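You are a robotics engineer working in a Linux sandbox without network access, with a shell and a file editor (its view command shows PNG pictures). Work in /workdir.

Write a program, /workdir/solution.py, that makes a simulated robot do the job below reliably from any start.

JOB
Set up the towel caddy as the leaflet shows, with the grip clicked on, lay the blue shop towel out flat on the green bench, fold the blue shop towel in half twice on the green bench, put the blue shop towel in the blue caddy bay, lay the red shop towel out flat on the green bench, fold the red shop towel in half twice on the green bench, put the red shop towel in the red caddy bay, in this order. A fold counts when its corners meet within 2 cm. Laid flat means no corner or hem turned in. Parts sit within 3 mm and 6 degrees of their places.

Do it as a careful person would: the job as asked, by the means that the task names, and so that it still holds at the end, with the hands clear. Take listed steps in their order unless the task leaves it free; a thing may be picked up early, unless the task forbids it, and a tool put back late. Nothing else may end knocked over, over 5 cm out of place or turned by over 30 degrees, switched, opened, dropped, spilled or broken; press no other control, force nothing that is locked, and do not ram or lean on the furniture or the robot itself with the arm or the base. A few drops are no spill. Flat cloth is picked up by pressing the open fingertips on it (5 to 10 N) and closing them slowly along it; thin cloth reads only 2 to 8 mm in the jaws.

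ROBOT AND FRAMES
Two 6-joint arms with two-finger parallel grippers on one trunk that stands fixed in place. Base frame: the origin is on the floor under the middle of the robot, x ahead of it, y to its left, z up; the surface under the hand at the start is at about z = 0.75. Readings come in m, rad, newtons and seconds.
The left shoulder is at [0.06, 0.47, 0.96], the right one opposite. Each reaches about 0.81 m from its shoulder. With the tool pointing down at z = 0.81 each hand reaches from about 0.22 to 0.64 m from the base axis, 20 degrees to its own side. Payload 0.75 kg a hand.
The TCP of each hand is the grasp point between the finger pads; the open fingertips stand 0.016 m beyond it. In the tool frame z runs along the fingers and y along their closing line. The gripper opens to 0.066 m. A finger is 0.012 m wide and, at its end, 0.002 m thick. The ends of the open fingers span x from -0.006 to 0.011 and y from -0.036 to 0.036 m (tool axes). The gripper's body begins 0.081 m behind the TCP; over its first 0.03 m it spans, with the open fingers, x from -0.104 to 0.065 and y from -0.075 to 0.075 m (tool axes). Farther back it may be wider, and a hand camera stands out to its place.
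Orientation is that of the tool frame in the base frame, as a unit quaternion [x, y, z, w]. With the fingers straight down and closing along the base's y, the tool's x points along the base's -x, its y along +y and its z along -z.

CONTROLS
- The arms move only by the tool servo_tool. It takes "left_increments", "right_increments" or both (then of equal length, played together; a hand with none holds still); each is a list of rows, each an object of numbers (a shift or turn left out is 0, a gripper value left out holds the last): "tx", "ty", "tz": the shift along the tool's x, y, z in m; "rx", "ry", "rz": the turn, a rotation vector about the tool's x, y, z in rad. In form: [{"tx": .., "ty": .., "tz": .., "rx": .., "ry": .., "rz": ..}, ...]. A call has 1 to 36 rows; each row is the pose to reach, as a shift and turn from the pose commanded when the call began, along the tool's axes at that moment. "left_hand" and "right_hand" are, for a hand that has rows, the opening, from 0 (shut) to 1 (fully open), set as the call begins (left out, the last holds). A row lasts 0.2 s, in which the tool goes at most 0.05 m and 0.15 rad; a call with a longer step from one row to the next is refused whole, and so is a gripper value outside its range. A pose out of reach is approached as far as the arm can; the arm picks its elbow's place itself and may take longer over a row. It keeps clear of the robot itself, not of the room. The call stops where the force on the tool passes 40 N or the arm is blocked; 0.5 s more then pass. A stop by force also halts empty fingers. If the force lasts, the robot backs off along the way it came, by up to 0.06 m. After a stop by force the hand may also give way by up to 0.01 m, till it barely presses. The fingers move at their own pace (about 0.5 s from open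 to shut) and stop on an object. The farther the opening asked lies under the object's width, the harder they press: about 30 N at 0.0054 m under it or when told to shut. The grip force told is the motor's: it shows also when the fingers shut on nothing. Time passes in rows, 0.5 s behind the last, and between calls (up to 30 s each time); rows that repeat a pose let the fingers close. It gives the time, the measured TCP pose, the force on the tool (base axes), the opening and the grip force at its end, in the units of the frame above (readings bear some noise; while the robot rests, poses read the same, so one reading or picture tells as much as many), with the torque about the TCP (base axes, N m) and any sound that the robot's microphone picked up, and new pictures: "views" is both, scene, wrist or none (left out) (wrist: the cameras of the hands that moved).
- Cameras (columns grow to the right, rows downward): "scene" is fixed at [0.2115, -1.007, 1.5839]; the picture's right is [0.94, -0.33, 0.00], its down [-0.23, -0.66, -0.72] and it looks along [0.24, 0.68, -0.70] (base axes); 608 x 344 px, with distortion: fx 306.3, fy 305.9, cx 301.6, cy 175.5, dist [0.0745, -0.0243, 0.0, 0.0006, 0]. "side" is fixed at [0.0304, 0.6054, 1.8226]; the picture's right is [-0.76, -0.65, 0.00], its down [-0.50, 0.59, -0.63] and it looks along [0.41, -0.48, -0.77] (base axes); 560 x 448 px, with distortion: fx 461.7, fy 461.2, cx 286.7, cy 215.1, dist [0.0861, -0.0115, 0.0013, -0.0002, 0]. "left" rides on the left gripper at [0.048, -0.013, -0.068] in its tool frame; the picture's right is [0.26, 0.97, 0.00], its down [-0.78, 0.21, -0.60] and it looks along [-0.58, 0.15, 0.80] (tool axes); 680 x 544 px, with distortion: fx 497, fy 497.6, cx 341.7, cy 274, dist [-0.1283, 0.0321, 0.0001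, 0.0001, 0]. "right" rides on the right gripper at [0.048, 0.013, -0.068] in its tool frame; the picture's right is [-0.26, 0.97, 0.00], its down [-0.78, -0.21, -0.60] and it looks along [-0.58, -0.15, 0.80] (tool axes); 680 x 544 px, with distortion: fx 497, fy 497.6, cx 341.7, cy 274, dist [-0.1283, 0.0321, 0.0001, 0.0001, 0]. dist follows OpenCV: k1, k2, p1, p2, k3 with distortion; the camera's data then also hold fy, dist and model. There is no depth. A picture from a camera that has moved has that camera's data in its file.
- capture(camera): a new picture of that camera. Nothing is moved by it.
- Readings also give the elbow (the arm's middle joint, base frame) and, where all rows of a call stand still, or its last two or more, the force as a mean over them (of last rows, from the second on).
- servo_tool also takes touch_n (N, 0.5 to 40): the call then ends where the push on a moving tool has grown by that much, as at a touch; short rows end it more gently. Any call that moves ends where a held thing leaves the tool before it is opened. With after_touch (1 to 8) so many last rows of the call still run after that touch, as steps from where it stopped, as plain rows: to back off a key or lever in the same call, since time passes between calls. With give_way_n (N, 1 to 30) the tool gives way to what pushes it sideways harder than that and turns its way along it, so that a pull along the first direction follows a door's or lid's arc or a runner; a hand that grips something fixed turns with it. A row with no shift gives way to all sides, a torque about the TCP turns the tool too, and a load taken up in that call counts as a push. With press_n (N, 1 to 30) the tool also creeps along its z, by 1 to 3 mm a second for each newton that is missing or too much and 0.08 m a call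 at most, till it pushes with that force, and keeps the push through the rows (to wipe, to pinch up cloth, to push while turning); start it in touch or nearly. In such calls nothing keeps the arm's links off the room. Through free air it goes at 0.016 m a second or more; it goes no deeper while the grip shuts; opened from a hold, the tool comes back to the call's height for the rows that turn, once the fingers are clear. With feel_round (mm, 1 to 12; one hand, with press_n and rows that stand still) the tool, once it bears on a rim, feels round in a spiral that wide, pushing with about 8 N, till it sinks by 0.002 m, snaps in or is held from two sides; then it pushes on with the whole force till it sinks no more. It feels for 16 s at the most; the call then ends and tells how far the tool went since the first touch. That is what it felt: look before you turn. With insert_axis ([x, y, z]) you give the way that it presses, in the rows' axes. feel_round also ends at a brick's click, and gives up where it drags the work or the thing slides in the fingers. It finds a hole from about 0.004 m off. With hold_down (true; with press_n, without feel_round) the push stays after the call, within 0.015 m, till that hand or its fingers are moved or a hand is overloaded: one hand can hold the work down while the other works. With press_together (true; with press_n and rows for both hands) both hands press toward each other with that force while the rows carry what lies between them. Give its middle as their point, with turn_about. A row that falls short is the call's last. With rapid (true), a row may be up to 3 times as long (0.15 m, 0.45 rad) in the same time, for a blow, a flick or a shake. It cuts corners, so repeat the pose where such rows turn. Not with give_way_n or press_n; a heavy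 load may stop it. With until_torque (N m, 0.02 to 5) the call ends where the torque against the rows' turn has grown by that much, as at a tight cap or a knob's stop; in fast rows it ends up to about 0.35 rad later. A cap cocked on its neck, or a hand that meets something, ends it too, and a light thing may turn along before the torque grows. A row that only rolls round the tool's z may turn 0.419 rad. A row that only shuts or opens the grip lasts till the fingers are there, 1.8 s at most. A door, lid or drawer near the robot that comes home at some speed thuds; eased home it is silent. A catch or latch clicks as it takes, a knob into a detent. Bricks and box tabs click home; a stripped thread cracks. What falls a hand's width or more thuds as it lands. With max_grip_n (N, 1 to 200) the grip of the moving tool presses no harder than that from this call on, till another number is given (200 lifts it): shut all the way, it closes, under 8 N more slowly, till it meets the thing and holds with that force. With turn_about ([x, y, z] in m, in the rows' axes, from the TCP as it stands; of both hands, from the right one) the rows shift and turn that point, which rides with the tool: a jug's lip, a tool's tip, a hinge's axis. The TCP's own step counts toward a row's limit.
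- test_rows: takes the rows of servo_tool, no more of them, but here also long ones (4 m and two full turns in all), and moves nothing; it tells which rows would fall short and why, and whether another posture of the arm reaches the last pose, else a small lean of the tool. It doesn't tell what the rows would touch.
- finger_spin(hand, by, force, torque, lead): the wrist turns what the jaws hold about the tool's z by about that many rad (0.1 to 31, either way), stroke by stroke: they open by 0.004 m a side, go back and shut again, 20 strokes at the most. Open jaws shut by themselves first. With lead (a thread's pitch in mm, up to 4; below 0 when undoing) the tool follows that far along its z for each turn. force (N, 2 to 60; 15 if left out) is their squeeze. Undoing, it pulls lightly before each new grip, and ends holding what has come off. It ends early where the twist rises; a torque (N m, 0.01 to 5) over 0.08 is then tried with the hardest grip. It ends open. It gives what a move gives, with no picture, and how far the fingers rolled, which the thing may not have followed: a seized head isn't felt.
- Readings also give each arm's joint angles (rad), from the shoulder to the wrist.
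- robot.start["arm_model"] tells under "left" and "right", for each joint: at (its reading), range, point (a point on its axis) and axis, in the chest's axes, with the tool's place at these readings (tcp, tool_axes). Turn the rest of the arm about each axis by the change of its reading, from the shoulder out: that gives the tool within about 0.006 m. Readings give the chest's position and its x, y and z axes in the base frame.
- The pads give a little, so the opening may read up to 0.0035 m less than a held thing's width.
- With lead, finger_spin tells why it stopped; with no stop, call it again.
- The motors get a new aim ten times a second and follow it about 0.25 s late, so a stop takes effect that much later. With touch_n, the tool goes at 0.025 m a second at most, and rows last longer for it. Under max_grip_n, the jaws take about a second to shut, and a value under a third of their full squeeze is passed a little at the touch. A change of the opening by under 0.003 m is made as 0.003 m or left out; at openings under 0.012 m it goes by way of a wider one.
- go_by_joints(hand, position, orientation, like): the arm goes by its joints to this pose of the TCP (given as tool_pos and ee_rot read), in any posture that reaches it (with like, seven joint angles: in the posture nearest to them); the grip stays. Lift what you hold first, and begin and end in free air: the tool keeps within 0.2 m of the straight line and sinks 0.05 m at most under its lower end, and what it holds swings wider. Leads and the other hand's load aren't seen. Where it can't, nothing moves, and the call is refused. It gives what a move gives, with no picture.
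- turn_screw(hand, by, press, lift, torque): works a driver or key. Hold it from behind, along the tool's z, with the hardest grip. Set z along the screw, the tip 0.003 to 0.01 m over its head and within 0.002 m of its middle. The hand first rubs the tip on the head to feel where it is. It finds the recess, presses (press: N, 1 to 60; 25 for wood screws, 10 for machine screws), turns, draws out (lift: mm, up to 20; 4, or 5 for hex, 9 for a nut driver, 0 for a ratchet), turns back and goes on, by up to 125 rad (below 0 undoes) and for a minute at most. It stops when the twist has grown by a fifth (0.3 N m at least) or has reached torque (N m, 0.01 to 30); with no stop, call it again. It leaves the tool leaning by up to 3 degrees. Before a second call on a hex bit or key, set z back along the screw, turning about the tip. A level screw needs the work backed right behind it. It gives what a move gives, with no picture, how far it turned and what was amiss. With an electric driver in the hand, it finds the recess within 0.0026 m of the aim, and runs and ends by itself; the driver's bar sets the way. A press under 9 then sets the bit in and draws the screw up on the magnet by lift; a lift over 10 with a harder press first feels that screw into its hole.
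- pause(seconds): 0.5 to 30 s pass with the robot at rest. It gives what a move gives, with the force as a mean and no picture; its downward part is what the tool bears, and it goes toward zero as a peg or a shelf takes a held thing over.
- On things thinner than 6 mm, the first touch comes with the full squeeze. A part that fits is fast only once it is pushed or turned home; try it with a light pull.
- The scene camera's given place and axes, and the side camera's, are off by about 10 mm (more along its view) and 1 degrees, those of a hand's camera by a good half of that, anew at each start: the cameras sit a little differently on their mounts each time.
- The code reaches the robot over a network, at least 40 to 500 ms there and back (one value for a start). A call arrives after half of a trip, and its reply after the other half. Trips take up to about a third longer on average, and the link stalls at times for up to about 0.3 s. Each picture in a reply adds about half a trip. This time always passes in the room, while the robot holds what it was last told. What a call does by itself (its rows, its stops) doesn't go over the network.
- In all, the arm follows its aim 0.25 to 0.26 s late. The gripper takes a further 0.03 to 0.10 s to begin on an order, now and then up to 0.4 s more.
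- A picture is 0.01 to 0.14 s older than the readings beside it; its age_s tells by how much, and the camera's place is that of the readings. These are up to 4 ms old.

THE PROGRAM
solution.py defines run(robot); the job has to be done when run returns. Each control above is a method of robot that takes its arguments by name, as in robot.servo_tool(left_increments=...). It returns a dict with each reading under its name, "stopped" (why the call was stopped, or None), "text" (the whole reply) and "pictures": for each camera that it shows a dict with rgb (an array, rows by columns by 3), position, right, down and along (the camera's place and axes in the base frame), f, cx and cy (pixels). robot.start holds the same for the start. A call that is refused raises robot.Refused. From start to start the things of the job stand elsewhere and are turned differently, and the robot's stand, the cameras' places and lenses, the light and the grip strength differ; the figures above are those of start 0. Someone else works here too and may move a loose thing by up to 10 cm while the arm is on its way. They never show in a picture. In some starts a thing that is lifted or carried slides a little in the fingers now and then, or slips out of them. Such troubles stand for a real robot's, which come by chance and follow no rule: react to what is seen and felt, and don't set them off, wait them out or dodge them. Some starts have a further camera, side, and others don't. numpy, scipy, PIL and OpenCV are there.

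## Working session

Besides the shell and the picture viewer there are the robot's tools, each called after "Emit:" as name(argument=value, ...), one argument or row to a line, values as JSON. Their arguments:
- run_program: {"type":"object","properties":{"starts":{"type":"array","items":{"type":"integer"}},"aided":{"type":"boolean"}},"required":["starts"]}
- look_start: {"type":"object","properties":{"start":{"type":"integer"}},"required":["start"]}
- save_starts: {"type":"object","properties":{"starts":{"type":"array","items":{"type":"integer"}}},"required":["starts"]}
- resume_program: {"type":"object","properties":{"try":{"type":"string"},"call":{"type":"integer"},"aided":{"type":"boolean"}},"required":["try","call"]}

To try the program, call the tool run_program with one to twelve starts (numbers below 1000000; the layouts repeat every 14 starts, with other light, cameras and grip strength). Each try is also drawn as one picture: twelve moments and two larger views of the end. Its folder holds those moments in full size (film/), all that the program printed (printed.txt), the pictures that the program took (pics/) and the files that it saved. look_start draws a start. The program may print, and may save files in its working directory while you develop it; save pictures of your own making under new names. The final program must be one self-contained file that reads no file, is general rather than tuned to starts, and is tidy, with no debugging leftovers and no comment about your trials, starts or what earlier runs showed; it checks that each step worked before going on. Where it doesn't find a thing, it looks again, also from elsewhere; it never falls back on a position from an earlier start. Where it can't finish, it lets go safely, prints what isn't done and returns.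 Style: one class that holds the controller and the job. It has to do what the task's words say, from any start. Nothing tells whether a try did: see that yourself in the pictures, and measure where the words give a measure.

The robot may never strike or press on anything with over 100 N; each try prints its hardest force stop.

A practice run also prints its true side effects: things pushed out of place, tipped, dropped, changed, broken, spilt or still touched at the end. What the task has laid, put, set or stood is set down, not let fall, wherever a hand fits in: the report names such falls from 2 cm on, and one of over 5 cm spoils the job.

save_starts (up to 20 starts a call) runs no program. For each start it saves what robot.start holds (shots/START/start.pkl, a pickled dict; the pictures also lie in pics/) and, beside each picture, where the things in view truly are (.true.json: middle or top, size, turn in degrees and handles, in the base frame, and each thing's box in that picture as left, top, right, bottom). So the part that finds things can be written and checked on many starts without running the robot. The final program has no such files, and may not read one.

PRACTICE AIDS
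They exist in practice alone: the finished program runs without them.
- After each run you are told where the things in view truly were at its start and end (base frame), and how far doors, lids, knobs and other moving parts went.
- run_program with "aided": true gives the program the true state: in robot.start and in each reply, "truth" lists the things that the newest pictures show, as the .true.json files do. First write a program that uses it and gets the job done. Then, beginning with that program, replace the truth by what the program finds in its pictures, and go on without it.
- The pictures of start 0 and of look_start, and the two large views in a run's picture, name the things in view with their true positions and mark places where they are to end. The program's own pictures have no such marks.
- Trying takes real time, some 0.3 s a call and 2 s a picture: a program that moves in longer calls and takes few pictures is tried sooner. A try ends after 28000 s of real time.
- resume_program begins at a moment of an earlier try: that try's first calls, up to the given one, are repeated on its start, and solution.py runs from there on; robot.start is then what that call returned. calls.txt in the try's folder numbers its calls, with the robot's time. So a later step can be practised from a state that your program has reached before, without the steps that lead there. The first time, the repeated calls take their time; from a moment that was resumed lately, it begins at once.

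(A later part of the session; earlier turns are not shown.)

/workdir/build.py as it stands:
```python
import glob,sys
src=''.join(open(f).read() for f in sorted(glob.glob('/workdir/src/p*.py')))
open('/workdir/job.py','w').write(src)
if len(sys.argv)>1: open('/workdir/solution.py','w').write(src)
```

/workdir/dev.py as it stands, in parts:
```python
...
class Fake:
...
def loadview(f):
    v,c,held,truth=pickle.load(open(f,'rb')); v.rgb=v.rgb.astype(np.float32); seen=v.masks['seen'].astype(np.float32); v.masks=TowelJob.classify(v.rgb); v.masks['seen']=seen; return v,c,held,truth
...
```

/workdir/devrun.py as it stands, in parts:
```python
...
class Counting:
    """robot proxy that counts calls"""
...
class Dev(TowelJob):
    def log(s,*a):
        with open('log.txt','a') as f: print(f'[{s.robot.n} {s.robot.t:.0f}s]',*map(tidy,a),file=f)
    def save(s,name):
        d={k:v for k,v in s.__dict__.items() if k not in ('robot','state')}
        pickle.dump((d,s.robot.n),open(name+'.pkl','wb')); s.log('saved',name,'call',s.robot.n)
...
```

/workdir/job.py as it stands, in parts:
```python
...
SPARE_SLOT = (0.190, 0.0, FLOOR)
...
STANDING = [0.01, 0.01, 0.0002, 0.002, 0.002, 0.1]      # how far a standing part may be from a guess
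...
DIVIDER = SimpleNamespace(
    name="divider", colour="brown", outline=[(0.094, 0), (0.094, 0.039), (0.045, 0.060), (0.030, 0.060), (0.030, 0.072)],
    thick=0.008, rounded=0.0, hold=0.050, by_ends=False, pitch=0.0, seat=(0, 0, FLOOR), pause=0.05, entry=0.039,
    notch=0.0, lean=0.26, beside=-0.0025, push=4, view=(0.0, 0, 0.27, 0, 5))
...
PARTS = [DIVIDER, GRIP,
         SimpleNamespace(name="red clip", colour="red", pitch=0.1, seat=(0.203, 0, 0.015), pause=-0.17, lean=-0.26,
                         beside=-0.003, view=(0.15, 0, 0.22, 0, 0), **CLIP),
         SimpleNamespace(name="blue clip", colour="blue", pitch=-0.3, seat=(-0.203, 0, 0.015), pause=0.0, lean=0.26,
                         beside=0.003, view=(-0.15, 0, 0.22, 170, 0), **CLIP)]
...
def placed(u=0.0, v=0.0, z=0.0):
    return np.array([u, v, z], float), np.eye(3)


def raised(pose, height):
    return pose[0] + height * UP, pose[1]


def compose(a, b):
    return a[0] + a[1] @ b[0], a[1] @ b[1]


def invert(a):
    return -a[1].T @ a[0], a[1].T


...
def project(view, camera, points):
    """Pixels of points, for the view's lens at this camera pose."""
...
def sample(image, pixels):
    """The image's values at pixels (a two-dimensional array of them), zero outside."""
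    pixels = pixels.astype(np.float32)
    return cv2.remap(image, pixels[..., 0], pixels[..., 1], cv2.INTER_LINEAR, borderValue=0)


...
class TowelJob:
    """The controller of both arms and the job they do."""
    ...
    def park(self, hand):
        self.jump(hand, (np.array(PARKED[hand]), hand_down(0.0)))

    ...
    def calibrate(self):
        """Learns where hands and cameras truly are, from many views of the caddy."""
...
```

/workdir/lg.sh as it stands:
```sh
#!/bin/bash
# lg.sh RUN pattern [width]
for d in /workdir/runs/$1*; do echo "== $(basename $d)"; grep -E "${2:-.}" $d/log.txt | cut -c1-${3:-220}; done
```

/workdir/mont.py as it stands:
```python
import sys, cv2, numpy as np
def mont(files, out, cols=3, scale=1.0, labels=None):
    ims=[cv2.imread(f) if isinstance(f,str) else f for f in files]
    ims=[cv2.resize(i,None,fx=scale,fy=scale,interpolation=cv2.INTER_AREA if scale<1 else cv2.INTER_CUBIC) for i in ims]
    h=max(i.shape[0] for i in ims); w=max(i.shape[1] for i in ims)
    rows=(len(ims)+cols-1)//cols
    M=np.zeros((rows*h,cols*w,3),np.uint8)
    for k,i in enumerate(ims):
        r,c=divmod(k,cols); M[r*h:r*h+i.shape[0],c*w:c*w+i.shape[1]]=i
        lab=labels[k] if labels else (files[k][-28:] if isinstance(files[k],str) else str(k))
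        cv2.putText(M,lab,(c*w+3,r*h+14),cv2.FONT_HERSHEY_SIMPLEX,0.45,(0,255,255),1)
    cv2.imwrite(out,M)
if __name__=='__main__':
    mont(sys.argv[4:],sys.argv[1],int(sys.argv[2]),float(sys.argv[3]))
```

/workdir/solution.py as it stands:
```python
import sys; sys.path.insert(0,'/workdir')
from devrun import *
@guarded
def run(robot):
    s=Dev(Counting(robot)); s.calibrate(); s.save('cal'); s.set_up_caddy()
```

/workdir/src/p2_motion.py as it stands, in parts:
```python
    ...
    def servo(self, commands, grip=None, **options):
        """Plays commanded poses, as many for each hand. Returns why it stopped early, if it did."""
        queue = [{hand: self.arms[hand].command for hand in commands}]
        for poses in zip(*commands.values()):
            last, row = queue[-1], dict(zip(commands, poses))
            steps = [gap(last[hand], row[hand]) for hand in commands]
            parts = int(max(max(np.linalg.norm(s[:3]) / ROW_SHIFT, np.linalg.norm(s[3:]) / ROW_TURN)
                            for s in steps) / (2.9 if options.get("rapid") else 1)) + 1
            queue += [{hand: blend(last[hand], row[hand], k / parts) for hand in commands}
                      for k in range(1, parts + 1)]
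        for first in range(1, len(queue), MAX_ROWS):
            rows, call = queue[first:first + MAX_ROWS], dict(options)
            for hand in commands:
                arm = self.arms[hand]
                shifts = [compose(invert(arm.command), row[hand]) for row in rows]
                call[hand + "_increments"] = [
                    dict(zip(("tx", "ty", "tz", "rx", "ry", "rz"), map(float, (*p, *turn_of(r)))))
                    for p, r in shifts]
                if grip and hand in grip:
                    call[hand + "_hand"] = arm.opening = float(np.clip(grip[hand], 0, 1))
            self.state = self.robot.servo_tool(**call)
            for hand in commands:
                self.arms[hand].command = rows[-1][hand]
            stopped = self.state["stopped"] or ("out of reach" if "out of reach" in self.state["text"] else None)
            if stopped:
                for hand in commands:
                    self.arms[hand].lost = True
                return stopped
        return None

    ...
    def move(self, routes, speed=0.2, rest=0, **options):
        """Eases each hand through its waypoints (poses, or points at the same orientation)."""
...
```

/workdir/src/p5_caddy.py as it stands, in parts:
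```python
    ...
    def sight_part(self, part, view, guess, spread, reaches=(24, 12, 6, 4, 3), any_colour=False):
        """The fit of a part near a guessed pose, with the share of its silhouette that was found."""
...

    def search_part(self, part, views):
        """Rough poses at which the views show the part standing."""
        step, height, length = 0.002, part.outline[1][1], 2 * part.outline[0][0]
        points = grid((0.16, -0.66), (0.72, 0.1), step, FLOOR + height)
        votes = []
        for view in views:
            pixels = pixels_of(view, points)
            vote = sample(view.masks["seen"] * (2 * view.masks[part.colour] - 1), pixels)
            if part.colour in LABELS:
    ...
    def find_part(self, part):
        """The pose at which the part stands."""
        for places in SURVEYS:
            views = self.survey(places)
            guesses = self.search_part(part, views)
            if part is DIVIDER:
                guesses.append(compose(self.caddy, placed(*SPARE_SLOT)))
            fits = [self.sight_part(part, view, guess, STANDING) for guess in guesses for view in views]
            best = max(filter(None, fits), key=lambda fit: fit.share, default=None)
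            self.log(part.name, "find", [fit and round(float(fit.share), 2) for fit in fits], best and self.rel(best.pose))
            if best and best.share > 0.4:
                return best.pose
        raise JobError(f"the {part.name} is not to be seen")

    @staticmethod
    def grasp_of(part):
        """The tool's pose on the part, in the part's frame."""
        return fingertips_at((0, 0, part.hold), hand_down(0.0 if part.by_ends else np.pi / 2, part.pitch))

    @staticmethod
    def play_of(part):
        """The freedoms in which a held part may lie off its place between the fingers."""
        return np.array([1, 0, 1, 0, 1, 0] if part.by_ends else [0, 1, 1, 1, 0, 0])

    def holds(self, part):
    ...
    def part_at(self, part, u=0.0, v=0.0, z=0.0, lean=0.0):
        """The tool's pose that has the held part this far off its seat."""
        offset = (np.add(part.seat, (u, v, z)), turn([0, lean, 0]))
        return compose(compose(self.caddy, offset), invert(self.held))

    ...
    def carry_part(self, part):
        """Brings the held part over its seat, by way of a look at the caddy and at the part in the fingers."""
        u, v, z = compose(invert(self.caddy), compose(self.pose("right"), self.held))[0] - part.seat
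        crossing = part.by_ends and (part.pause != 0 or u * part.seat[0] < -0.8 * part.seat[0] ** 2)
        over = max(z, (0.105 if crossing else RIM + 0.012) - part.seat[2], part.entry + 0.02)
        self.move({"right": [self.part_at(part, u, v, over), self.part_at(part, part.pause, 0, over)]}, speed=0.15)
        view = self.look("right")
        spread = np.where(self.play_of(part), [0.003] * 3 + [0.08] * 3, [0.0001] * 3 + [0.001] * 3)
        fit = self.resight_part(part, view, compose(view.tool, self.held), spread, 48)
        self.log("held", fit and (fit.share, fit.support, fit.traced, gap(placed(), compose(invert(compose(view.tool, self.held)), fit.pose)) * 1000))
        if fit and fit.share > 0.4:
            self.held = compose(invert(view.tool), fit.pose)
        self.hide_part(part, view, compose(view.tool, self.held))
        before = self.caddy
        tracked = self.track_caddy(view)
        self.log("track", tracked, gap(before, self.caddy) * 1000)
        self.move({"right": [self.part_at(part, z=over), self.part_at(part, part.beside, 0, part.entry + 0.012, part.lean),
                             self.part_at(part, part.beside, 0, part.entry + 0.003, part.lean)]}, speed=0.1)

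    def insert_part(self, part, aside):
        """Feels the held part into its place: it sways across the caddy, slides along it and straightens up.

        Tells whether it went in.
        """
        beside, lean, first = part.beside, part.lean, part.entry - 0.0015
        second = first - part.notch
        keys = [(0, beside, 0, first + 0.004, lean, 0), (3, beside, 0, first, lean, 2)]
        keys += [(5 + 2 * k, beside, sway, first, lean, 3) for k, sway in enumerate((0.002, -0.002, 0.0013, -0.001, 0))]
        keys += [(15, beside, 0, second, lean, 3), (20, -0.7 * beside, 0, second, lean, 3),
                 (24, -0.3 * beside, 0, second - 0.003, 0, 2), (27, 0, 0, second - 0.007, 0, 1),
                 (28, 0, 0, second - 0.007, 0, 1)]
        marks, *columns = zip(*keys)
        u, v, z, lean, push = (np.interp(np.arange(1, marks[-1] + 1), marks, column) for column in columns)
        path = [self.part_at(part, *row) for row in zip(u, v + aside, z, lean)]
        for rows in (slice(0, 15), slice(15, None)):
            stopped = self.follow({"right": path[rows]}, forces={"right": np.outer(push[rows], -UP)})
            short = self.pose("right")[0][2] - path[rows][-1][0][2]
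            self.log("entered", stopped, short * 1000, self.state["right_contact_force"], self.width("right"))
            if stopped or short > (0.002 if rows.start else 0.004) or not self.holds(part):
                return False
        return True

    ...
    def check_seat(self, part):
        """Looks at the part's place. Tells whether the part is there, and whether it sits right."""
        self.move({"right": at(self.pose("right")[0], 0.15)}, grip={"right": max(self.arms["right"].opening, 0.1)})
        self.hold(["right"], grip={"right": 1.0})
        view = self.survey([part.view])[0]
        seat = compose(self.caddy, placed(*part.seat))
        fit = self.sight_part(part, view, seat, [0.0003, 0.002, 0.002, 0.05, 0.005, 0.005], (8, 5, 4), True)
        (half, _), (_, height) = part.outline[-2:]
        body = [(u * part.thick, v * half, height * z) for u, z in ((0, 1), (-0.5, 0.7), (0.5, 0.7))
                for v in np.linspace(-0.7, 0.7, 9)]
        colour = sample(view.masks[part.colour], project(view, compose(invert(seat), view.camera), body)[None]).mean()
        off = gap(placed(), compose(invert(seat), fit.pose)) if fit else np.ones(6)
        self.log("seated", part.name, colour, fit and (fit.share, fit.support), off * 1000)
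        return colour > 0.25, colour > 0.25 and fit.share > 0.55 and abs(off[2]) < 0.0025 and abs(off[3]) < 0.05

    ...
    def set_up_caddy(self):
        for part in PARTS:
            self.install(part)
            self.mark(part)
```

```bash
cd /workdir && python3 - <<'EOF'
p='src/p5_caddy.py'; s=open(p).read()
s=s.replace('''        self.move({"right": [self.part_at(part, z=over), self.part_at(part, part.beside, 0, part.entry + 0.012, part.lean),
                             self.part_at(part, part.beside, 0, part.entry + 0.003, part.lean)]}, speed=0.1)
''','''        self.move({"right": [self.part_at(part, z=over), self.part_at(part, part.beside, 0, part.entry + 0.018, part.lean)]},
                  speed=0.1)
        self.move({"right": self.part_at(part, part.beside, 0, part.entry + 0.003, part.lean)}, speed=0.025)
''')
s=s.replace('''part.entry - 0.0015
        second = first - part.notch
        keys = [(0, beside, 0, first + 0.004, lean, 0), (3, beside, 0, first, lean, 2)]
        keys += [(5 + 2 * k, beside, sway, first, lean, 3) for k, sway in enumerate((0.002, -0.002, 0.0013, -0.001, 0))]
        keys += [(15, beside, 0, second, lean, 3), (20, -0.7 * beside, 0, second, lean, 3),
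                 (24, -0.3 * beside, 0, second - 0.003, 0, 2), (27, 0, 0, second - 0.007, 0, 1),''','''part.entry - 0.002
        second = first - part.notch
        keys = [(0, beside, 0, first + 0.004, lean, 0), (3, beside, 0, first, lean, 1)]
        keys += [(5 + 2 * k, beside, sway, first, lean, 2) for k, sway in enumerate((0.002, -0.002, 0.0013, -0.001, 0))]
        keys += [(15, beside, 0, second, lean, 2), (20, -0.7 * beside, 0, second, lean, 2),
                 (24, -0.3 * beside, 0, second - 0.003, 0, 1.5), (27, 0, 0, second - 0.007, 0, 1),''')
s=s.replace('''            best = max(filter(None, fits), key=lambda fit: fit.share, default=None)
            self.log(part.name, "find", [fit and round(float(fit.share), 2) for fit in fits], best and self.rel(best.pose))
            if best and best.share > 0.4:
                return best.pose''','''            best = max(filter(None, fits), key=lambda fit: fit.share, default=None)
            self.log(part.name, "find", [fit and round(float(fit.share), 2) for fit in fits], best and self.rel(best.pose))
            if best and best.share > 0.4:
                return best.pose''')
open(p,'w').write(s)
p='src/p2_motion.py'; s=open(p).read()
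s=s.replace('''            stopped = self.state["stopped"] or ("out of reach" if "out of reach" in self.state["text"] else None)
''','''            stopped = self.state["stopped"] or next(
                (news for news in ("out of reach", "commanded pose") if news in self.state["text"]), None)
''')
open(p,'w').write(s)
EOF
python3 build.py; grep -h "find" runs/025_start*/log.txt | cut -c1-200 | head -30; grep -h "commanded pose" runs/*/log.txt | cut -c1-400 | head -5
```

```text
[37 62s] divider find [0.65, None, 0.75, None, 0.12, None, 0.72, None] [[190.9, 1.6, 5.8], [0.0, -0.1, 0.2]]
[62 100s] grip find [0.68, 0.66, None, 0.4, None, 0.39] [[49.9, -0.1, 6.0], [-0.0, 0.0, -0.0]]
[89 139s] red clip find [0.76, 0.9, 0.35, 0.32, 0.54, 0.37] [[-41.7, -0.0, 5.9], [-0.0, -0.0, 0.2]]
[119 184s] blue clip find [None, 0.56, None, 0.39, None, 0.3] [[-138.2, -1.4, 6.0], [-0.0, 0.0, 0.2]]
[149 230s] blue clip find [None, 0.19, None, 0.29, None, 0.65] [[-117.6, 29.0, 6.0], [0.0, -0.1, -0.3]]
[164 251s] blue clip find [None, 0.11, None, 0.65, None, 0.3] [[-117.6, 28.9, 6.0], [0.0, -0.0, -0.3]]
[179 272s] blue clip find [None, 0.23, None, 0.65, None, 0.29] [[-117.6, 29.0, 6.0], [0.0, -0.1, -0.3]]
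[194 293s] blue clip find [None, 0.21, None, 0.08, None, 0.29] [[-90.4, 15.6, 6.0], [0.0, -0.0, -0.2]]
[202 303s] blue clip find [None, None, 0.61, None, None, None, 0.61, None, None, 0.37, 0.42, None] [[-197.2, -1.9, 6.0], [-0.0, -0.0, 0.0]]
[37 58s] divider find [0.66, None, 0.34, None, 0.12, None, 0.74, None] [[190.7, 0.2, 5.8], [0.1, -0.2, 0.1]]
[62 96s] grip find [1.0, 0.66, None, 0.52, None, 0.5] [[50.4, -0.2, 6.0], [-0.0, -0.0, -0.1]]
[90 134s] red clip find [0.81, 0.98, 0.5, 0.37, 0.54, 0.43] [[-42.3, 0.9, 5.9], [-0.0, -0.0, 0.3]]
[130 196s] red clip find [1.0, None, 0.24, None, 0.34, None] [[179.1, 5.1, 6.0], [-0.0, -0.0, -2.3]]
[160 238s] blue clip find [None, 0.55, None, 0.32, None, 0.29] [[-138.7, -1.2, 6.0], [-0.0, 0.0, 0.1]]
[190 283s] blue clip find [None, 0.34, None, 0.16, None, 0.08] [[-207.4, -2.5, 0.0], [0.0, 0.0, -0.1]]
[198 292s] blue clip find [None, 0.13, 0.34, None, None, 0.47, 0.12, None, None, None, None, None] [[-119.3, 13.0, 6.0], [0.0, -0.0, -2.9]]
[213 314s] blue clip find [None, 0.34, None, 0.17, None, 0.09] [[-207.4, -2.4, 0.0], [0.0, 0.0, -0.1]]
[221 324s] blue clip find [None, None, 0.34, None, None, 0.48, 0.14, None, None, None, None, None] [[-119.5, 13.1, 6.0], [0.0, -0.0, -2.9]]
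[233 339s] blue clip find [None, 0.34, None, 0.16, None, 0.09] [[-207.3, -2.4, 0.0], [-0.0, -0.0, -0.1]]
[241 349s] blue clip find [None, 0.09, 0.42, None, None, 0.49, 0.08, None, None, None, None, None] [[-119.3, 13.1, 6.0], [0.0, -0.0, -2.8]]
[256 370s] blue clip find [None, 0.33, None, 0.23, None, 0.11] [[-207.3, -2.5, 0.0], [-0.0, 0.0, -0.1]]
[264 380s] blue clip find [None, 0.11, 0.36, None, None, 0.49, 0.08, None, None, None, 0.21, None] [[-119.3, 13.4, 6.0], [0.0, -0.0, -2.9]]
[279 401s] blue clip find [None, 0.35, None, 0.18, None, 0.09] [[-205.6, -2.0, 6.0], [0.0, 0.0, 0.1]]
[287 411s] blue clip find [None, None, 0.34, None, None, 0.48, 0.14, None, None, 0.1, 0.15, None] [[-119.4, 13.4, 6.0], [0.0, -0.0, -2.9]]
[37 54s] divider find [0.16, None, 0.13, None, 0.16, None, 0.72, None] [[191.3, -0.1, 5.8], [0.0, -0.2, -0.1]]
[62 87s] grip find [0.81, 0.66, None, 0.4, 0.21, None] [[51.2, -0.3, 6.1], [-0.0, 0.0, -0.0]]
[88 119s] red clip find [0.83, 0.93, 0.56, 0.39, 0.55, 0.32] [[-41.3, -0.0, 5.9], [-0.0, -0.0, 0.1]]
[118 157s] blue clip find [None, 0.64, None, 0.31, None, 0.37] [[-137.7, -1.5, 6.0], [-0.0, -0.0, -0.0]]
[148 196s] blue clip find [None, 0.29, None, 0.18, None, 0.27] [[-205.8, -3.5, 6.0], [-0.0, -0.0, -0.3]]
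[156 205s] blue clip find [None, None, 0.14, None, None, None, 0.26, None, None, 0.55, 0.38, None] [[-119.8, 13.6, 6.0], [0.0, -0.0, -0.6]]
[130 222s] MISS stopped in row 1 (left hand): the force on the tool passed its limit at 40 N (the readings are from after the stop); the commanded pose is now the measured one {'left': [0.0, 7.0, -1.0]} ["left joints allow a turn about the tool's z of: [2.793, -3.316]", 'stops so far: 1, the hardest at 40 N', 'stopped in row 1 (left hand): the force on the tool passed its limit at 40 N (the readin
[133 225s] MISS stopped in row 1 (left hand): the force on the tool passed its limit at 40 N (the readings are from after the stop); the commanded pose is now the measured one {'left': [-0.0, 1.0, 0.0]} ["left joints allow a turn about the tool's z of: [2.793, -3.316]", 'stops so far: 2, the hardest at 40 N', 'stopped in row 1 (left hand): the force on the tool passed its limit at 40 N (the readin
[109 196s] MISS stopped in row 1 (right hand): the held thing left the tool; the commanded pose is now the measured one {'right': [2.0, -1.0, 2.0]} ["right joints allow a turn about the tool's z of: [2.094, -4.014]", 'stopped in row 1 (right hand): the held thing left the tool; the commanded pose is now the measured one']
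[104 173s] MISS stopped in row 4 (right hand): the force on the tool passed its limit at 40 N (the readings are from after the stop); the commanded pose is now the measured one {'right': [4.0, 1.0, 13.0]} ["right joints allow a turn about the tool's z of: [2.793, -3.142]", 'stops so far: 1, the hardest at 40 N', 'stopped in row 4 (right hand): the force on the tool passed its limit at 40 N (the re
[104 173s] in2 [-198.5    0.8   61. ] 0.049 [1.7, 1.0, -4.0] ["right joints allow a turn about the tool's z of: [2.793, -3.142]", 'stops so far: 1, the hardest at 40 N', 'stopped in row 4 (right hand): the force on the tool passed its limit at 40 N (the readings are from after the stop); the commanded pose is now the measured one']
```

```bash
cd /workdir && python3 - <<'EOF'
p='src/p5_caddy.py'; s=open(p).read()
s=s.replace('''    def search_part(self, part, views):''','''    @staticmethod
    def colour_on(part, view, pose):
        """How much of the part's top has the part's colour, if it is at this pose; None if that is out of sight."""
        (half, _), (_, height) = part.outline[-2:]
        top = [(u * part.thick, v * half, height) for u in (-0.25, 0, 0.25) for v in np.linspace(-0.75, 0.75, 9)]
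        pixels = project(view, compose(invert(pose), view.camera), top)[None]
        seen = sample(view.masks["seen"], pixels)
        return (seen * sample(view.masks[part.colour], pixels)).sum() / seen.sum() if seen.mean() > 0.4 else None

    def search_part(self, part, views):''')
s=s.replace('''            best = max(filter(None, fits), key=lambda fit: fit.share, default=None)
            self.log(part.name, "find", [fit and round(float(fit.share), 2) for fit in fits], best and self.rel(best.pose))
''','''            self.log(part.name, "find", [fit and (round(float(fit.share), 2), [self.colour_on(part, view, fit.pose) for view in views]) for fit in fits])
            fits = [fit for fit in fits if fit and all(
                colour is None or colour > 0.6 for colour in (self.colour_on(part, view, fit.pose) for view in views))]
            best = max(fits, key=lambda fit: fit.share, default=None)
            self.log(part.name, "best", best and self.rel(best.pose))
''')
s=s.replace('''        (half, _), (_, height) = part.outline[-2:]
        body = [(u * part.thick, v * half, height * z) for u, z in ((0, 1), (-0.5, 0.7), (0.5, 0.7))
                for v in np.linspace(-0.7, 0.7, 9)]
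        colour = sample(view.masks[part.colour], project(view, compose(invert(seat), view.camera), body)[None]).mean()
''','''        colour = max(self.colour_on(part, view, raised(seat, z)) or 0 for z in (0, -0.008))
''')
open(p,'w').write(s)
EOF
python3 build.py; cat > t13.py <<'EOF'
from dev import *
s=TowelJob(Fake(4))
for st,sets in ((4,[(35,37),(60,62),(86,88),(116,118),(146,148),(150,152,154,156)]),(10,[(35,37),(60,62),(87,89),(117,119),(147,149),(196,198,200,202)]),(11,[(35,37),(60,62),(88,90),(128,130),(158,160),(192,194,196,198)])):
  for k,fs in enumerate(sets):
    part=PARTS[min(k,3)] if st!=11 else PARTS[[0,1,2,2,3,3][k]]
    L=[loadview(f'runs/025_start{st}/views/{f:03d}.pkl') for f in fs]; views=[l[0] for l in L]; s.caddy=L[-1][1]
    guesses=s.search_part(part,views)+([compose(s.caddy,placed(*SPARE_SLOT))] if part is DIVIDER else [])
    fits=[s.sight_part(part,v,g,STANDING) for g in guesses for v in views]
    print(st,part.name,[(round(float(f.share),2),[None if c is None else round(float(c),1) for c in (s.colour_on(part,v,f.pose) for v in views)],int(1000*compose(invert(s.caddy),f.pose)[0][0])) for f in fits if f and f.share>.33])
for st,fs in ((4,(58,84,114,144)),(10,(58,85,115,145)),(11,(58,86,156,186))):
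  for part,f in zip(PARTS,fs):
    v,c,h,t=loadview(f'runs/025_start{st}/views/{f:03d}.pkl'); seat=compose(c,placed(*part.seat)); print(st,part.name,[round(float(s.colour_on(part,v,raised(seat,z)) or 0),2) for z in (0,-.008)],end='; ')
EOF
python3 t13.py
```

```text
4 divider [(0.73, [0.6, None], 191)]
4 grip [(0.79, [1.0, 1.0], 50), (0.66, [1.0, 1.0], 50)]
4 red clip [(0.83, [1.0, 1.0], -41), (0.93, [1.0, 1.0], -42), (0.55, [1.0, 1.0], -41), (0.93, [1.0, 1.0], -42), (0.56, [0.8, 0.8], -41)]
4 blue clip [(0.67, [None, 1.0], -137), (0.37, [None, 0.7], -124)]
4 blue clip [(0.45, [None, 1.0], -208), (0.43, [None, 1.0], -208)]
4 blue clip [(0.56, [None, None, 1.0, None], -214), (0.58, [None, None, 1.0, None], -209)]
10 divider [(0.66, [0.7, None], 190), (0.74, [0.7, None], 190), (0.72, [0.7, None], 190)]
10 grip [(0.68, [1.0, 1.0], 50), (0.66, [1.0, 1.0], 51), (0.36, [None, 0.9], -185), (0.39, [None, 0.8], -185)]
10 red clip [(0.76, [1.0, 1.0], -42), (0.9, [1.0, 1.0], -41), (0.36, [0.7, 0.7], -42), (0.34, [0.7, 0.7], -41), (0.57, [0.9, 0.9], -42), (0.37, [0.8, 0.8], -41)]
10 blue clip [(0.67, [None, 1.0], -138), (0.4, [None, 0.7], -125)]
10 blue clip [(0.47, [None, 1.0], -208), (0.5, [None, 1.0], -206)]
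10 blue clip [(0.59, [None, None, 1.0, None], -216), (0.59, [None, None, 1.0, None], -216)]
11 divider [(0.75, [0.7, None], 190)]
11 grip [(1.0, [1.0, 1.0], 50), (0.65, [1.0, 1.0], 51), (0.52, [None, 1.0], -185), (0.5, [None, 1.0], -185)]
11 red clip [(0.81, [1.0, 1.0], -41), (0.98, [1.0, 1.0], -41), (0.52, [0.9, 0.9], -41), (0.53, [0.7, 0.7], -41), (0.42, [0.8, 0.8], -41)]
11 red clip [(1.0, [1.0, None], 179), (0.34, [0.8, None], 162)]
11 blue clip [(0.68, [None, 1.0], -138), (0.4, [None, 0.7], -124)]
11 blue clip [(0.46, [None, None, 0.8, None], -215), (0.42, [None, None, None, None], -215), (0.49, [None, 0.9, None, None], -119)]
4 divider [0.9, 1.0]; 4 grip [1.0, 1.0]; 4 red clip [1.0, 0.83]; 4 blue clip [1.0, 0.56]; 10 divider [0.72, 1.0]; 10 grip [1.0, 1.0]; 10 red clip [1.0, 0.86]; 10 blue clip [1.0, 0.67]; 11 divider [0.76, 1.0]; 11 grip [1.0, 1.0]; 11 red clip [0.95, 1.0]; 11 blue clip [1.0, 0.73]; 
```

```bash
cd /workdir && python3 - <<'EOF'
p='src/p5_caddy.py'; s=open(p).read()
s=s.replace('''v * half, height) for u in (-0.25, 0, 0.25)''','''v * half, height - 0.005) for u in (-0.25, 0, 0.25)''')
s=s.replace('''max(self.colour_on(part, view, raised(seat, z)) or 0 for z in (0, -0.008))''','''self.colour_on(part, view, seat) or 0''')
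s=s.replace('''            self.log(part.name, "find", [fit and (round(float(fit.share), 2), [self.colour_on(part, view, fit.pose) for view in views]) for fit in fits])
''','''            self.log(part.name, "find", [fit and round(float(fit.share), 2) for fit in fits])
''')
open(p,'w').write(s)
EOF
python3 build.py; sed -i 's/for z in (0,-.008)/for z in (0,)/' t13.py; python3 t13.py | grep divider | cut -c1-400; cat > solution.py <<'EOF'
import sys; sys.path.insert(0,'/workdir')
from devrun import *
@guarded
def run(robot):
    s=Dev(Counting(robot)); s.calibrate(); s.save('cal'); s.set_up_caddy(); s.park('right'); s.save('caddy')
EOF
```

```text
4 divider [(0.73, [0.9, None], 191)]
10 divider [(0.66, [0.9, None], 190), (0.74, [0.9, None], 190), (0.72, [0.9, None], 190)]
11 divider [(0.75, [1.0, None], 190)]
4 divider [1.0]; 4 grip [1.0]; 4 red clip [1.0]; 4 blue clip [0.75]; 10 divider [0.97]; 10 grip [1.0]; 10 red clip [0.96]; 10 blue clip [0.97]; 11 divider [1.0]; 11 grip [1.0]; 11 red clip [1.0]; 11 blue clip [1.0]; 
```

Emit:
run_program(
  starts=[0,15,16,17,19,20,21,22,23,26,27,39],
  aided=true,
)

```text
start 0: the program ran to its end; ended at 339 s after 149 calls; force stops 0; side effects: none; picture: runs/026_start0/film.png
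truly, at the start (base frame, m): towel caddy middle [0.417, -0.388, 0.772], turned -86.0 degrees; caddy divider middle [0.607, -0.374, 0.792], turned -86.0 degrees; blue name clip middle [0.28, -0.398, 0.776], turned -86.0 degrees; red name clip middle [0.375, -0.391, 0.776], turned -86.0 degrees; divider grip middle [0.467, -0.384, 0.769], turned -86.0 degrees; blue shop towel middle [0.297, 0.231, 0.768], its own corners [[0.32, 0.31, 0.751], [0.263, 0.245, 0.751], [0.245, 0.111, 0.751], [0.38, 0.222, 0.751]], 24% lying open; green bench top [0.52, -0.05, 0.75], turned -90.0 degrees; blue caddy bay top [0.318, -0.395, 0.756], turned -86.0 degrees; red shop towel middle [0.499, 0.257, 0.767], its own corners [[0.396, 0.22, 0.752], [0.456, 0.223, 0.751], [0.594, 0.3, 0.751], [0.478, 0.359, 0.751]], 28% lying open; red caddy bay top [0.511, -0.381, 0.756], turned -86.0 degrees
truly, at the end (base frame, m): towel caddy middle [0.417, -0.388, 0.772], turned -86.0 degrees; caddy divider middle [0.418, -0.387, 0.792], turned -86.0 degrees; blue name clip middle [0.215, -0.404, 0.785], turned -86.0 degrees; red name clip middle [0.62, -0.372, 0.785], turned -86.0 degrees; divider grip middle [0.418, -0.387, 0.829], turned -86.0 degrees; blue shop towel middle [0.297, 0.231, 0.768], its own corners [[0.32, 0.31, 0.751], [0.263, 0.245, 0.751], [0.245, 0.111, 0.751], [0.38, 0.222, 0.751]], 24% lying open; green bench top [0.52, -0.05, 0.75], turned -90.0 degrees; blue caddy bay top [0.317, -0.395, 0.756], turned -86.0 degrees; red shop towel middle [0.499, 0.257, 0.767], its own corners [[0.396, 0.22, 0.752], [0.456, 0.223, 0.751], [0.594, 0.3, 0.751], [0.478, 0.359, 0.751]], 28% lying open; red caddy bay top [0.511, -0.381, 0.756], turned -86.0 degrees; mug middle [0.39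, -0.77, 0.972], turned -120.0 degrees; mug middle [0.57, -0.75, 0.972], turned -160.0 degrees

start 15: the program ran to its end; ended at 433 s after 204 calls; force stops 0; side effects: blue clip is still touched; picture: runs/026_start15/film.png
truly, at the start (base frame, m): towel caddy middle [0.417, -0.382, 0.772], turned -82.0 degrees; caddy divider middle [0.605, -0.355, 0.792], turned -82.0 degrees; blue name clip middle [0.28, -0.401, 0.776], turned -82.0 degrees; red name clip middle [0.375, -0.388, 0.776], turned -82.0 degrees; divider grip middle [0.466, -0.375, 0.769], turned -82.0 degrees; blue shop towel middle [0.297, 0.231, 0.768], its own corners [[0.32, 0.31, 0.751], [0.263, 0.245, 0.751], [0.245, 0.111, 0.751], [0.38, 0.222, 0.751]], 24% lying open; green bench top [0.52, -0.05, 0.75], turned -90.0 degrees; blue caddy bay top [0.318, -0.396, 0.756], turned -82.0 degrees; red shop towel middle [0.499, 0.257, 0.767], its own corners [[0.396, 0.22, 0.752], [0.456, 0.223, 0.751], [0.594, 0.3, 0.751], [0.478, 0.359, 0.751]], 28% lying open; red caddy bay top [0.51, -0.369, 0.756], turned -82.0 degrees
truly, at the end (base frame, m): towel caddy middle [0.405, -0.384, 0.772], turned -82.0 degrees; caddy divider middle [0.405, -0.385, 0.792], turned -82.0 degrees; blue name clip middle [0.212, -0.413, 0.878], turned -82.0 degrees; red name clip middle [0.606, -0.355, 0.785], turned -82.0 degrees; divider grip middle [0.405, -0.385, 0.829], turned -82.0 degrees; blue shop towel middle [0.297, 0.231, 0.768], its own corners [[0.32, 0.31, 0.751], [0.263, 0.245, 0.751], [0.245, 0.111, 0.751], [0.38, 0.222, 0.751]], 24% lying open; green bench top [0.52, -0.05, 0.75], turned -90.0 degrees; blue caddy bay top [0.306, -0.399, 0.756], turned -82.0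 degrees; red shop towel middle [0.499, 0.257, 0.767], its own corners [[0.396, 0.22, 0.752], [0.456, 0.223, 0.751], [0.594, 0.3, 0.751], [0.478, 0.359, 0.751]], 28% lying open; red caddy bay top [0.498, -0.371, 0.756], turned -82.0 degrees; mug middle [0.39, -0.77, 0.972], turned -120.0 degrees
FAILED see log

start 16: the program ran to its end; ended at 374 s after 173 calls; force stops 0; side effects: none; picture: runs/026_start16/film.png
truly, at the start (base frame, m): towel caddy middle [0.427, -0.388, 0.772], turned -96.0 degrees; caddy divider middle [0.616, -0.408, 0.792], turned -96.0 degrees; blue name clip middle [0.29, -0.374, 0.776], turned -96.0 degrees; red name clip middle [0.385, -0.384, 0.776], turned -96.0 degrees; divider grip middle [0.477, -0.393, 0.769], turned -96.0 degrees; blue shop towel middle [0.297, 0.231, 0.768], its own corners [[0.32, 0.31, 0.751], [0.263, 0.245, 0.751], [0.245, 0.111, 0.751], [0.38, 0.222, 0.751]], 24% lying open; green bench top [0.52, -0.05, 0.75], turned -90.0 degrees; blue caddy bay top [0.328, -0.378, 0.756], turned -96.0 degrees; red shop towel middle [0.499, 0.257, 0.767], its own corners [[0.396, 0.22, 0.752], [0.456, 0.223, 0.751], [0.594, 0.3, 0.751], [0.478, 0.359, 0.751]], 28% lying open; red caddy bay top [0.52, -0.398, 0.756], turned -96.0 degrees; mug middle [0.39, -0.77, 0.972], turned -120.0 degrees; towel caddy leaflet middle [0.759, -0.38, 0.883], turned -90.0 degrees; mug middle [0.57, -0.75, 0.972], turned -160.0 degrees
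truly, at the end (base frame, m): towel caddy middle [0.415, -0.39, 0.772], turned -96.0 degrees; caddy divider middle [0.415, -0.39, 0.792], turned -96.0 degrees; blue name clip middle [0.213, -0.371, 0.785], turned -96.0 degrees; red name clip middle [0.617, -0.41, 0.785], turned -96.0 degrees; divider grip middle [0.415, -0.39, 0.829], turned -96.0 degrees; blue shop towel middle [0.297, 0.231, 0.768], its own corners [[0.32, 0.31, 0.751], [0.263, 0.245, 0.751], [0.245, 0.111, 0.751], [0.38, 0.222, 0.751]], 24% lying open; green bench top [0.52, -0.05, 0.75], turned -90.0 degrees; blue caddy bay top [0.315, -0.38, 0.756], turned -96.0 degrees; red shop towel middle [0.499, 0.257, 0.767], its own corners [[0.396, 0.22, 0.752], [0.456, 0.223, 0.751], [0.594, 0.3, 0.751], [0.478, 0.359, 0.751]], 28% lying open; red caddy bay top [0.508, -0.399, 0.756], turned -96.0 degrees; mug middle [0.39, -0.77, 0.972], turned -120.0 degrees; mug middle [0.57, -0.75, 0.972], turned -160.0 degrees

start 17: the program ran to its end; ended at 299 s after 156 calls; force stops 0; side effects: none; picture: runs/026_start17/film.png
truly, at the start (base frame, m): towel caddy middle [0.408, -0.375, 0.772], turned -91.0 degrees; caddy divider middle [0.598, -0.376, 0.792], turned -91.0 degrees; blue name clip middle [0.27, -0.373, 0.776], turned -91.0 degrees; red name clip middle [0.366, -0.374, 0.776], turned -91.0 degrees; divider grip middle [0.458, -0.375, 0.769], turned -91.0 degrees; blue shop towel middle [0.297, 0.231, 0.768], its own corners [[0.32, 0.31, 0.751], [0.263, 0.245, 0.751], [0.245, 0.111, 0.751], [0.38, 0.222, 0.751]], 24% lying open; green bench top [0.52, -0.05, 0.75], turned -90.0 degrees; blue caddy bay top [0.308, -0.374, 0.756], turned -91.0 degrees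; red shop towel middle [0.499, 0.257, 0.767], its own corners [[0.396, 0.22, 0.752], [0.456, 0.223, 0.751], [0.594, 0.3, 0.751], [0.478, 0.359, 0.751]], 28% lying open; red caddy bay top [0.502, -0.376, 0.756], turned -91.0 degrees
truly, at the end (base frame, m): towel caddy middle [0.405, -0.375, 0.772], turned -90.0 degrees; caddy divider middle [0.405, -0.375, 0.792], turned -91.0 degrees; blue name clip middle [0.202, -0.373, 0.785], turned -90.0 degrees; red name clip middle [0.609, -0.376, 0.785], turned -90.0 degrees; divider grip middle [0.405, -0.375, 0.829], turned -91.0 degrees; blue shop towel middle [0.297, 0.231, 0.768], its own corners [[0.32, 0.31, 0.751], [0.263, 0.245, 0.751], [0.245, 0.111, 0.751], [0.38, 0.222, 0.751]], 24% lying open; green bench top [0.52, -0.05, 0.75], turned -90.0 degrees; blue caddy bay top [0.305, -0.375, 0.756], turned -90.0 degrees; red shop towel middle [0.499, 0.257, 0.767], its own corners [[0.396, 0.22, 0.752], [0.456, 0.223, 0.751], [0.594, 0.3, 0.751], [0.478, 0.359, 0.751]], 28% lying open; red caddy bay top [0.499, -0.376, 0.756], turned -90.0 degrees; mug middle [0.39, -0.77, 0.972], turned -120.0 degrees; mug middle [0.57, -0.75, 0.972], turned -160.0 degrees

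start 19: the simulator could not run this start; take another

start 20: the program ran to its end; ended at 301 s after 149 calls; force stops 0; side effects: none; picture: runs/026_start20/film.png
truly, at the start (base frame, m): towel caddy middle [0.406, -0.4, 0.772], turned -89.0 degrees; caddy divider middle [0.596, -0.398, 0.792], turned -89.0 degrees; blue name clip middle [0.268, -0.401, 0.776], turned -89.0 degrees; red name clip middle [0.364, -0.4, 0.776], turned -89.0 degrees; divider grip middle [0.456, -0.399, 0.769], turned -89.0 degrees; blue shop towel middle [0.297, 0.231, 0.768], its own corners [[0.32, 0.31, 0.751], [0.263, 0.245, 0.751], [0.245, 0.111, 0.751], [0.38, 0.222, 0.751]], 24% lying open; green bench top [0.52, -0.05, 0.75], turned -90.0 degrees; blue caddy bay top [0.306, -0.401, 0.756], turned -89.0 degrees; red shop towel middle [0.499, 0.257, 0.767], its own corners [[0.396, 0.22, 0.752], [0.456, 0.223, 0.751], [0.594, 0.3, 0.751], [0.478, 0.359, 0.751]], 28% lying open; red caddy bay top [0.5, -0.399, 0.756], turned -89.0 degrees; towel caddy leaflet middle [0.739, -0.416, 0.883], turned -91.0 degrees
truly, at the end (base frame, m): towel caddy middle [0.402, -0.4, 0.772], turned -89.0 degrees; caddy divider middle [0.402, -0.401, 0.792], turned -89.0 degrees; blue name clip middle [0.198, -0.401, 0.785], turned -89.0 degrees; red name clip middle [0.605, -0.397, 0.785], turned -89.0 degrees; divider grip middle [0.402, -0.401, 0.829], turned -89.0 degrees; blue shop towel middle [0.297, 0.231, 0.768], its own corners [[0.32, 0.31, 0.751], [0.263, 0.245, 0.751], [0.245, 0.111, 0.751], [0.38, 0.222, 0.751]], 24% lying open; green bench top [0.52, -0.05, 0.75], turned -90.0 degrees; blue caddy bay top [0.302, -0.401, 0.756],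 turned -89.0 degrees; red shop towel middle [0.499, 0.257, 0.767], its own corners [[0.396, 0.22, 0.752], [0.456, 0.223, 0.751], [0.594, 0.3, 0.751], [0.478, 0.359, 0.751]], 28% lying open; red caddy bay top [0.496, -0.399, 0.756], turned -89.0 degrees; mug middle [0.39, -0.77, 0.972], turned -120.0 degrees; mug middle [0.57, -0.75, 0.972], turned -160.0 degrees

start 21: the simulator could not run this start; take another

start 22: the simulator could not run this start; take another

start 23: the program did not end by itself; ended at 47 s after 32 calls; force stops 0; side effects: none; picture: runs/026_start23/film.png
truly, at the start (base frame, m): towel caddy middle [0.417, -0.402, 0.772], turned -100.0 degrees; caddy divider middle [0.604, -0.435, 0.792], turned -100.0 degrees; blue name clip middle [0.281, -0.378, 0.776], turned -100.0 degrees; red name clip middle [0.375, -0.395, 0.776], turned -100.0 degrees; divider grip middle [0.466, -0.411, 0.769], turned -100.0 degrees; blue shop towel middle [0.297, 0.231, 0.768], its own corners [[0.32, 0.31, 0.751], [0.263, 0.245, 0.751], [0.245, 0.111, 0.751], [0.38, 0.222, 0.751]], 24% lying open; green bench top [0.52, -0.05, 0.75], turned -90.0 degrees; blue caddy bay top [0.318, -0.385, 0.756], turned -100.0 degrees; red shop towel middle [0.499, 0.257, 0.767], its own corners [[0.396, 0.22, 0.752], [0.456, 0.223, 0.751], [0.594, 0.3, 0.751], [0.478, 0.359, 0.751]], 28% lying open; red caddy bay top [0.509, -0.418, 0.756], turned -100.0 degrees; towel caddy leaflet middle [0.756, -0.386, 0.883], turned -90.0 degrees; mug middle [0.39, -0.77, 0.972], turned -120.0 degrees; mug middle [0.57, -0.75, 0.972], turned -160.0 degrees
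truly, at the end (base frame, m): towel caddy middle [0.417, -0.402, 0.772], turned -100.0 degrees; caddy divider middle [0.604, -0.435, 0.792], turned -100.0 degrees; blue name clip middle [0.281, -0.378, 0.776], turned -100.0 degrees; red name clip middle [0.375, -0.395, 0.776], turned -100.0 degrees; divider grip middle [0.466, -0.411, 0.769], turned -100.0 degrees; blue shop towel middle [0.297, 0.231, 0.768], its own corners [[0.32, 0.31, 0.751], [0.263, 0.245, 0.751], [0.245, 0.111, 0.751], [0.38, 0.222, 0.751]], 24% lying open; green bench top [0.52, -0.05, 0.75], turned -90.0 degrees; blue caddy bay top [0.318, -0.385, 0.756], turned -100.0 degrees; red shop towel middle [0.499, 0.257, 0.767], its own corners [[0.396, 0.22, 0.752], [0.456, 0.223, 0.751], [0.594, 0.3, 0.751], [0.478, 0.359, 0.751]], 28% lying open; red caddy bay top [0.509, -0.418, 0.756], turned -100.0 degrees; mug middle [0.39, -0.77, 0.972], turned -120.0 degrees

start 26: the program ran to its end; ended at 349 s after 177 calls; force stops 1, the hardest at 40 N; side effects: towel caddy is still touched; blue clip is still touched; picture: runs/026_start26/film.png
truly, at the start (base frame, m): towel caddy middle [0.406, -0.404, 0.772], turned -95.0 degrees; caddy divider middle [0.595, -0.419, 0.792], turned -95.0 degrees; blue name clip middle [0.268, -0.393, 0.776], turned -95.0 degrees; red name clip middle [0.364, -0.401, 0.776], turned -95.0 degrees; divider grip middle [0.456, -0.408, 0.769], turned -95.0 degrees; blue shop towel middle [0.296, 0.231, 0.768], its own corners [[0.32, 0.31, 0.751], [0.263, 0.245, 0.751], [0.245, 0.111, 0.751], [0.38, 0.222, 0.751]], 24% lying open; green bench top [0.52, -0.05, 0.75], turned -90.0 degrees; blue caddy bay top [0.306, -0.396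, 0.756], turned -95.0 degrees; red shop towel middle [0.499, 0.257, 0.767], its own corners [[0.396, 0.221, 0.752], [0.456, 0.223, 0.751], [0.594, 0.3, 0.751], [0.478, 0.359, 0.751]], 28% lying open; red caddy bay top [0.5, -0.411, 0.756], turned -95.0 degrees; mug middle [0.39, -0.77, 0.972], turned -120.0 degrees; towel caddy leaflet middle [0.754, -0.357, 0.883], turned -91.0 degrees
truly, at the end (base frame, m): towel caddy middle [0.386, -0.401, 0.772], turned -94.0 degrees; caddy divider middle [0.386, -0.401, 0.792], turned -94.0 degrees; blue name clip middle [0.196, -0.391, 0.837], turned -94.0 degrees; red name clip middle [0.589, -0.414, 0.785], turned -94.0 degrees; divider grip middle [0.386, -0.401, 0.829], turned -94.0 degrees; blue shop towel middle [0.296, 0.231, 0.768], its own corners [[0.32, 0.31, 0.751], [0.263, 0.245, 0.751], [0.245, 0.111, 0.751], [0.38, 0.222, 0.751]], 24% lying open; green bench top [0.52, -0.05, 0.75], turned -90.0 degrees; blue caddy bay top [0.286, -0.394, 0.756], turned -94.0 degrees; red shop towel middle [0.499, 0.257, 0.767], its own corners [[0.396, 0.221, 0.752], [0.456, 0.223, 0.751], [0.594, 0.3, 0.751], [0.478, 0.359, 0.751]], 28% lying open; red caddy bay top [0.48, -0.407, 0.756], turned -94.0 degrees; mug middle [0.39, -0.77, 0.972], turned -120.0 degrees
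FAILED see log

start 27: the simulator could not run this start; take another

start 39: the simulator could not run this start; take another
```

```bash
cd /workdir; free -m; cat /sys/fs/cgroup/memory.max /sys/fs/cgroup/memory.peak /sys/fs/cgroup/memory.events 2>/dev/null; df -h /workdir | tail -1; du -sh runs; ls runs | grep 026; cat runs/026_start23/printed.txt | tail; cat runs/026_start23/log.txt; ls runs/026_start19 runs/026_start21 2>/dev/null; ./lg.sh 026_start15 . 200 | tail -70
```

```text
               total        used        free      shared  buff/cache   available
Mem:            3984         375        2862          13         970        3609
Swap:              0           0           0
/dev/vda        252G  3.1G   79G   4% /
1.6G	runs
026_start0
026_start15
026_start16
026_start17
026_start19
026_start20
026_start21
026_start22
026_start23
026_start26
026_start27
026_start39
runs/026_start19:
pics
printed.txt
solution.py
views

runs/026_start21:
pics
printed.txt
solution.py
views
[134 305s] blue clip find [None, 0.74, None, 0.24, None, 0.29]
[134 305s] blue clip best [[-138.0, -1.4, 6.0], [-0.0, -0.0, 0.1]]
[137 310s] hover [0.29, 29, [[-137.3, -0.3, 6.0], [-0.0, -0.0, -0.1]]]
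[142 318s] seated blue clip 0 [0.34, 34] [-0.0771, -0.428, -4.6, 15.4, 1.8, -0.0257]
[146 325s] blue clip find [None, 0.74, None, 0.3, None, 0.23]
[146 325s] blue clip best [[-138.0, -1.6, 6.0], [-0.0, -0.0, 0.1]]
[149 330s] hover [0.34, 34, [[-135.2, -0.1, 6.0], [-0.0, -0.0, -4.5]]]
[152 336s] shut 0.0488 [[-134.8, -0.8, 5.8], [0.2, -0.1, -4.4]]
[155 340s] held [0.768, 64, 79, [-1.5, -0.00615, -2.2, -0.0138, 7.4, 0.486]]
[155 340s] track True [0.308, 0.446, 0.0, 0.0, 0.0, 0.689]
[158 349s] entered None -0.665 [4.0, -1.2, 11.9] 0.0488
[159 353s] MISS None {'right': [5.0, 0.0, 5.0]}
[159 353s] entered None 4.5 [2.4, -1.9, 30.3] 0.0488
[162 356s] held [0.831, 69, 75, [-5.6, -0.211, 3.3, 0.275, 164.0, 0.244]]
[162 356s] track True [-0.303, -0.276, 0.0, 0.0, 0.0, 1.3]
[165 366s] entered None -0.164 [1.8, -0.3, 16.2] 0.0488
[166 369s] MISS None {'right': [7.0, 1.0, 4.0]}
[166 369s] entered None 4.4 [4.1, -2.2, 29.4] 0.0488
[169 372s] held [0.757, 59, 60, [-7.6, -0.0754, 3.9, -0.00831, 244.9, 0.222]]
[169 372s] track True [-2.0, -0.511, 0.0, 0.0, 0.0, 2.9]
[172 382s] entered None 3.4 [3.2, -0.5, 23.7] 0.0491
[173] TEXT ["right hand out of reach, approached as far as the arm can: row 10 (row 10: the arm would meet the robot's body; short by 0.006 m and 0.017 rad)"]
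[173 385s] MISS out of reach {'right': [3.0, 2.0, 8.0]}
[173 385s] entered out of reach 7.9 [11.5, 3.6, 6.5] 0.0488
[177 389s] held [0.588, 44, 71, [-7.6, 0.129, 2.8, 0.0474, 246.3, -0.309]]
[177 389s] track True [-3.5, -0.86, 0.0, 0.0, 0.0, 0.808]
[180 399s] entered None 3.8 [-0.8, -1.2, 26.5] 0.0491
[181] TEXT ["right hand out of reach, approached as far as the arm can: row 6 (row 6: the arm would meet the robot's body; short by 0.001 m and 0.07 rad)"]
[181 401s] MISS out of reach {'right': [12.0, 3.0, 7.0]}
[181 401s] entered out of reach 7.3 [15.1, 3.4, 3.0] 0.0488
[183] TEXT ["right hand out of reach, approached as far as the arm can: row 3 (row 3: the arm would meet the robot's body; short by 0.01 m and 0.087 rad)"]
[183 404s] MISS out of reach {'right': [1.0, 1.0, -9.0]}
[185] TEXT ["right hand out of reach, approached as far as the arm can: row 2 (row 2: the arm would meet the robot's body; short by 0.008 m and 0.052 rad)"]
[185 407s] MISS out of reach {'right': [12.0, 0.0, -8.0]}
[186 407s] held [1.1, 77, 77, [-7.7, -0.0677, 3.1, -0.0552, 256.5, -0.0344]]
[186 407s] track True [-3.0, -0.704, 0.0, 0.0, 0.0, -1.1]
[188] TEXT ["right hand out of reach, approached as far as the arm can: row 1 (row 1: the arm would meet the robot's body; short by 0.005 m and 0.052 rad)"]
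[188 411s] MISS out of reach {'right': [4.0, -1.0, -3.0]}
[190] TEXT ["right hand out of reach, approached as far as the arm can: row 1 (row 1: the arm would meet the robot's body; short by 0.005 m and 0.0 rad)"]
[190 413s] MISS out of reach {'right': [5.0, -0.0, 13.0]}
[192] TEXT ["right hand out of reach, approached as far as the arm can: row 1 (row 1: the arm would meet the robot's body; short by 0.021 m and 0.017 rad)"]
[192 416s] MISS out of reach {'right': [5.0, -6.0, 26.0]}
[192 416s] entered out of reach 25.6 [-5.3, -2.3, 4.2] 0.0488
[195] TEXT ["right hand out of reach, approached as far as the arm can: row 3 (row 3: the arm would meet the robot's body; short by 0.007 m and 0.105 rad)"]
[195 420s] MISS out of reach {'right': [11.0, 0.0, -1.0]}
[196 420s] held [1.0, 75, 77, [-0.189, -0.0389, -0.0151, -0.0276, 22.9, -0.0351]]
[196 420s] track True [-0.239, 0.0144, 0.0, 0.0, 0.0, -2.9]
[198] TEXT ["right hand out of reach, approached as far as the arm can: row 1 (row 1: the arm would meet the robot's body; short by 0.005 m and 0.035 rad)"]
[198 424s] MISS out of reach {'right': [-0.0, -1.0, 23.0]}
[200] TEXT ["right hand out of reach, approached as far as the arm can: row 2 (row 2: the arm would meet the robot's body; short by 0.008 m and 0.017 rad)"]
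[200 427s] MISS out of reach {'right': [-0.0, -1.0, 36.0]}
[202] TEXT ["right hand out of reach, approached as far as the arm can: row 1 (row 1: the arm would meet the robot's body; short by 0.041 m and 0.105 rad)"]
[202 429s] MISS out of reach {'right': [-1.0, 4.0, 49.0]}
[202 429s] entered out of reach 48.9 [-5.3, 0.5, 2.2] 0.0488
Traceback (most recent call last):
  File "/workdir/devrun.py", line 54, in run
    try: f(robot)
         ~^^^^^^^
  File "solution.py", line 5, in run
    s=Dev(Counting(robot)); s.calibrate(); s.save('cal'); s.set_up_caddy(); s.park('right'); s.save('caddy')
                                                          ~~~~~~~~~~~~~~^^
  File "/workdir/job.py", line 993, in set_up_caddy
    self.install(part)
    ~~~~~~~~~~~~^^^^^^
  File "/workdir/job.py", line 984, in install
    clicked = self.pick_part(part, pose, there or parked) and self.fit_part(part)
                                                              ~~~~~~~~~~~~~^^^^^^
  File "/workdir/job.py", line 957, in fit_part
    raise JobError(f"the {part.name} does not go into its place")
job.JobError: the blue clip does not go into its placecat: runs/026_start23/log.txt: No such file or directory
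```

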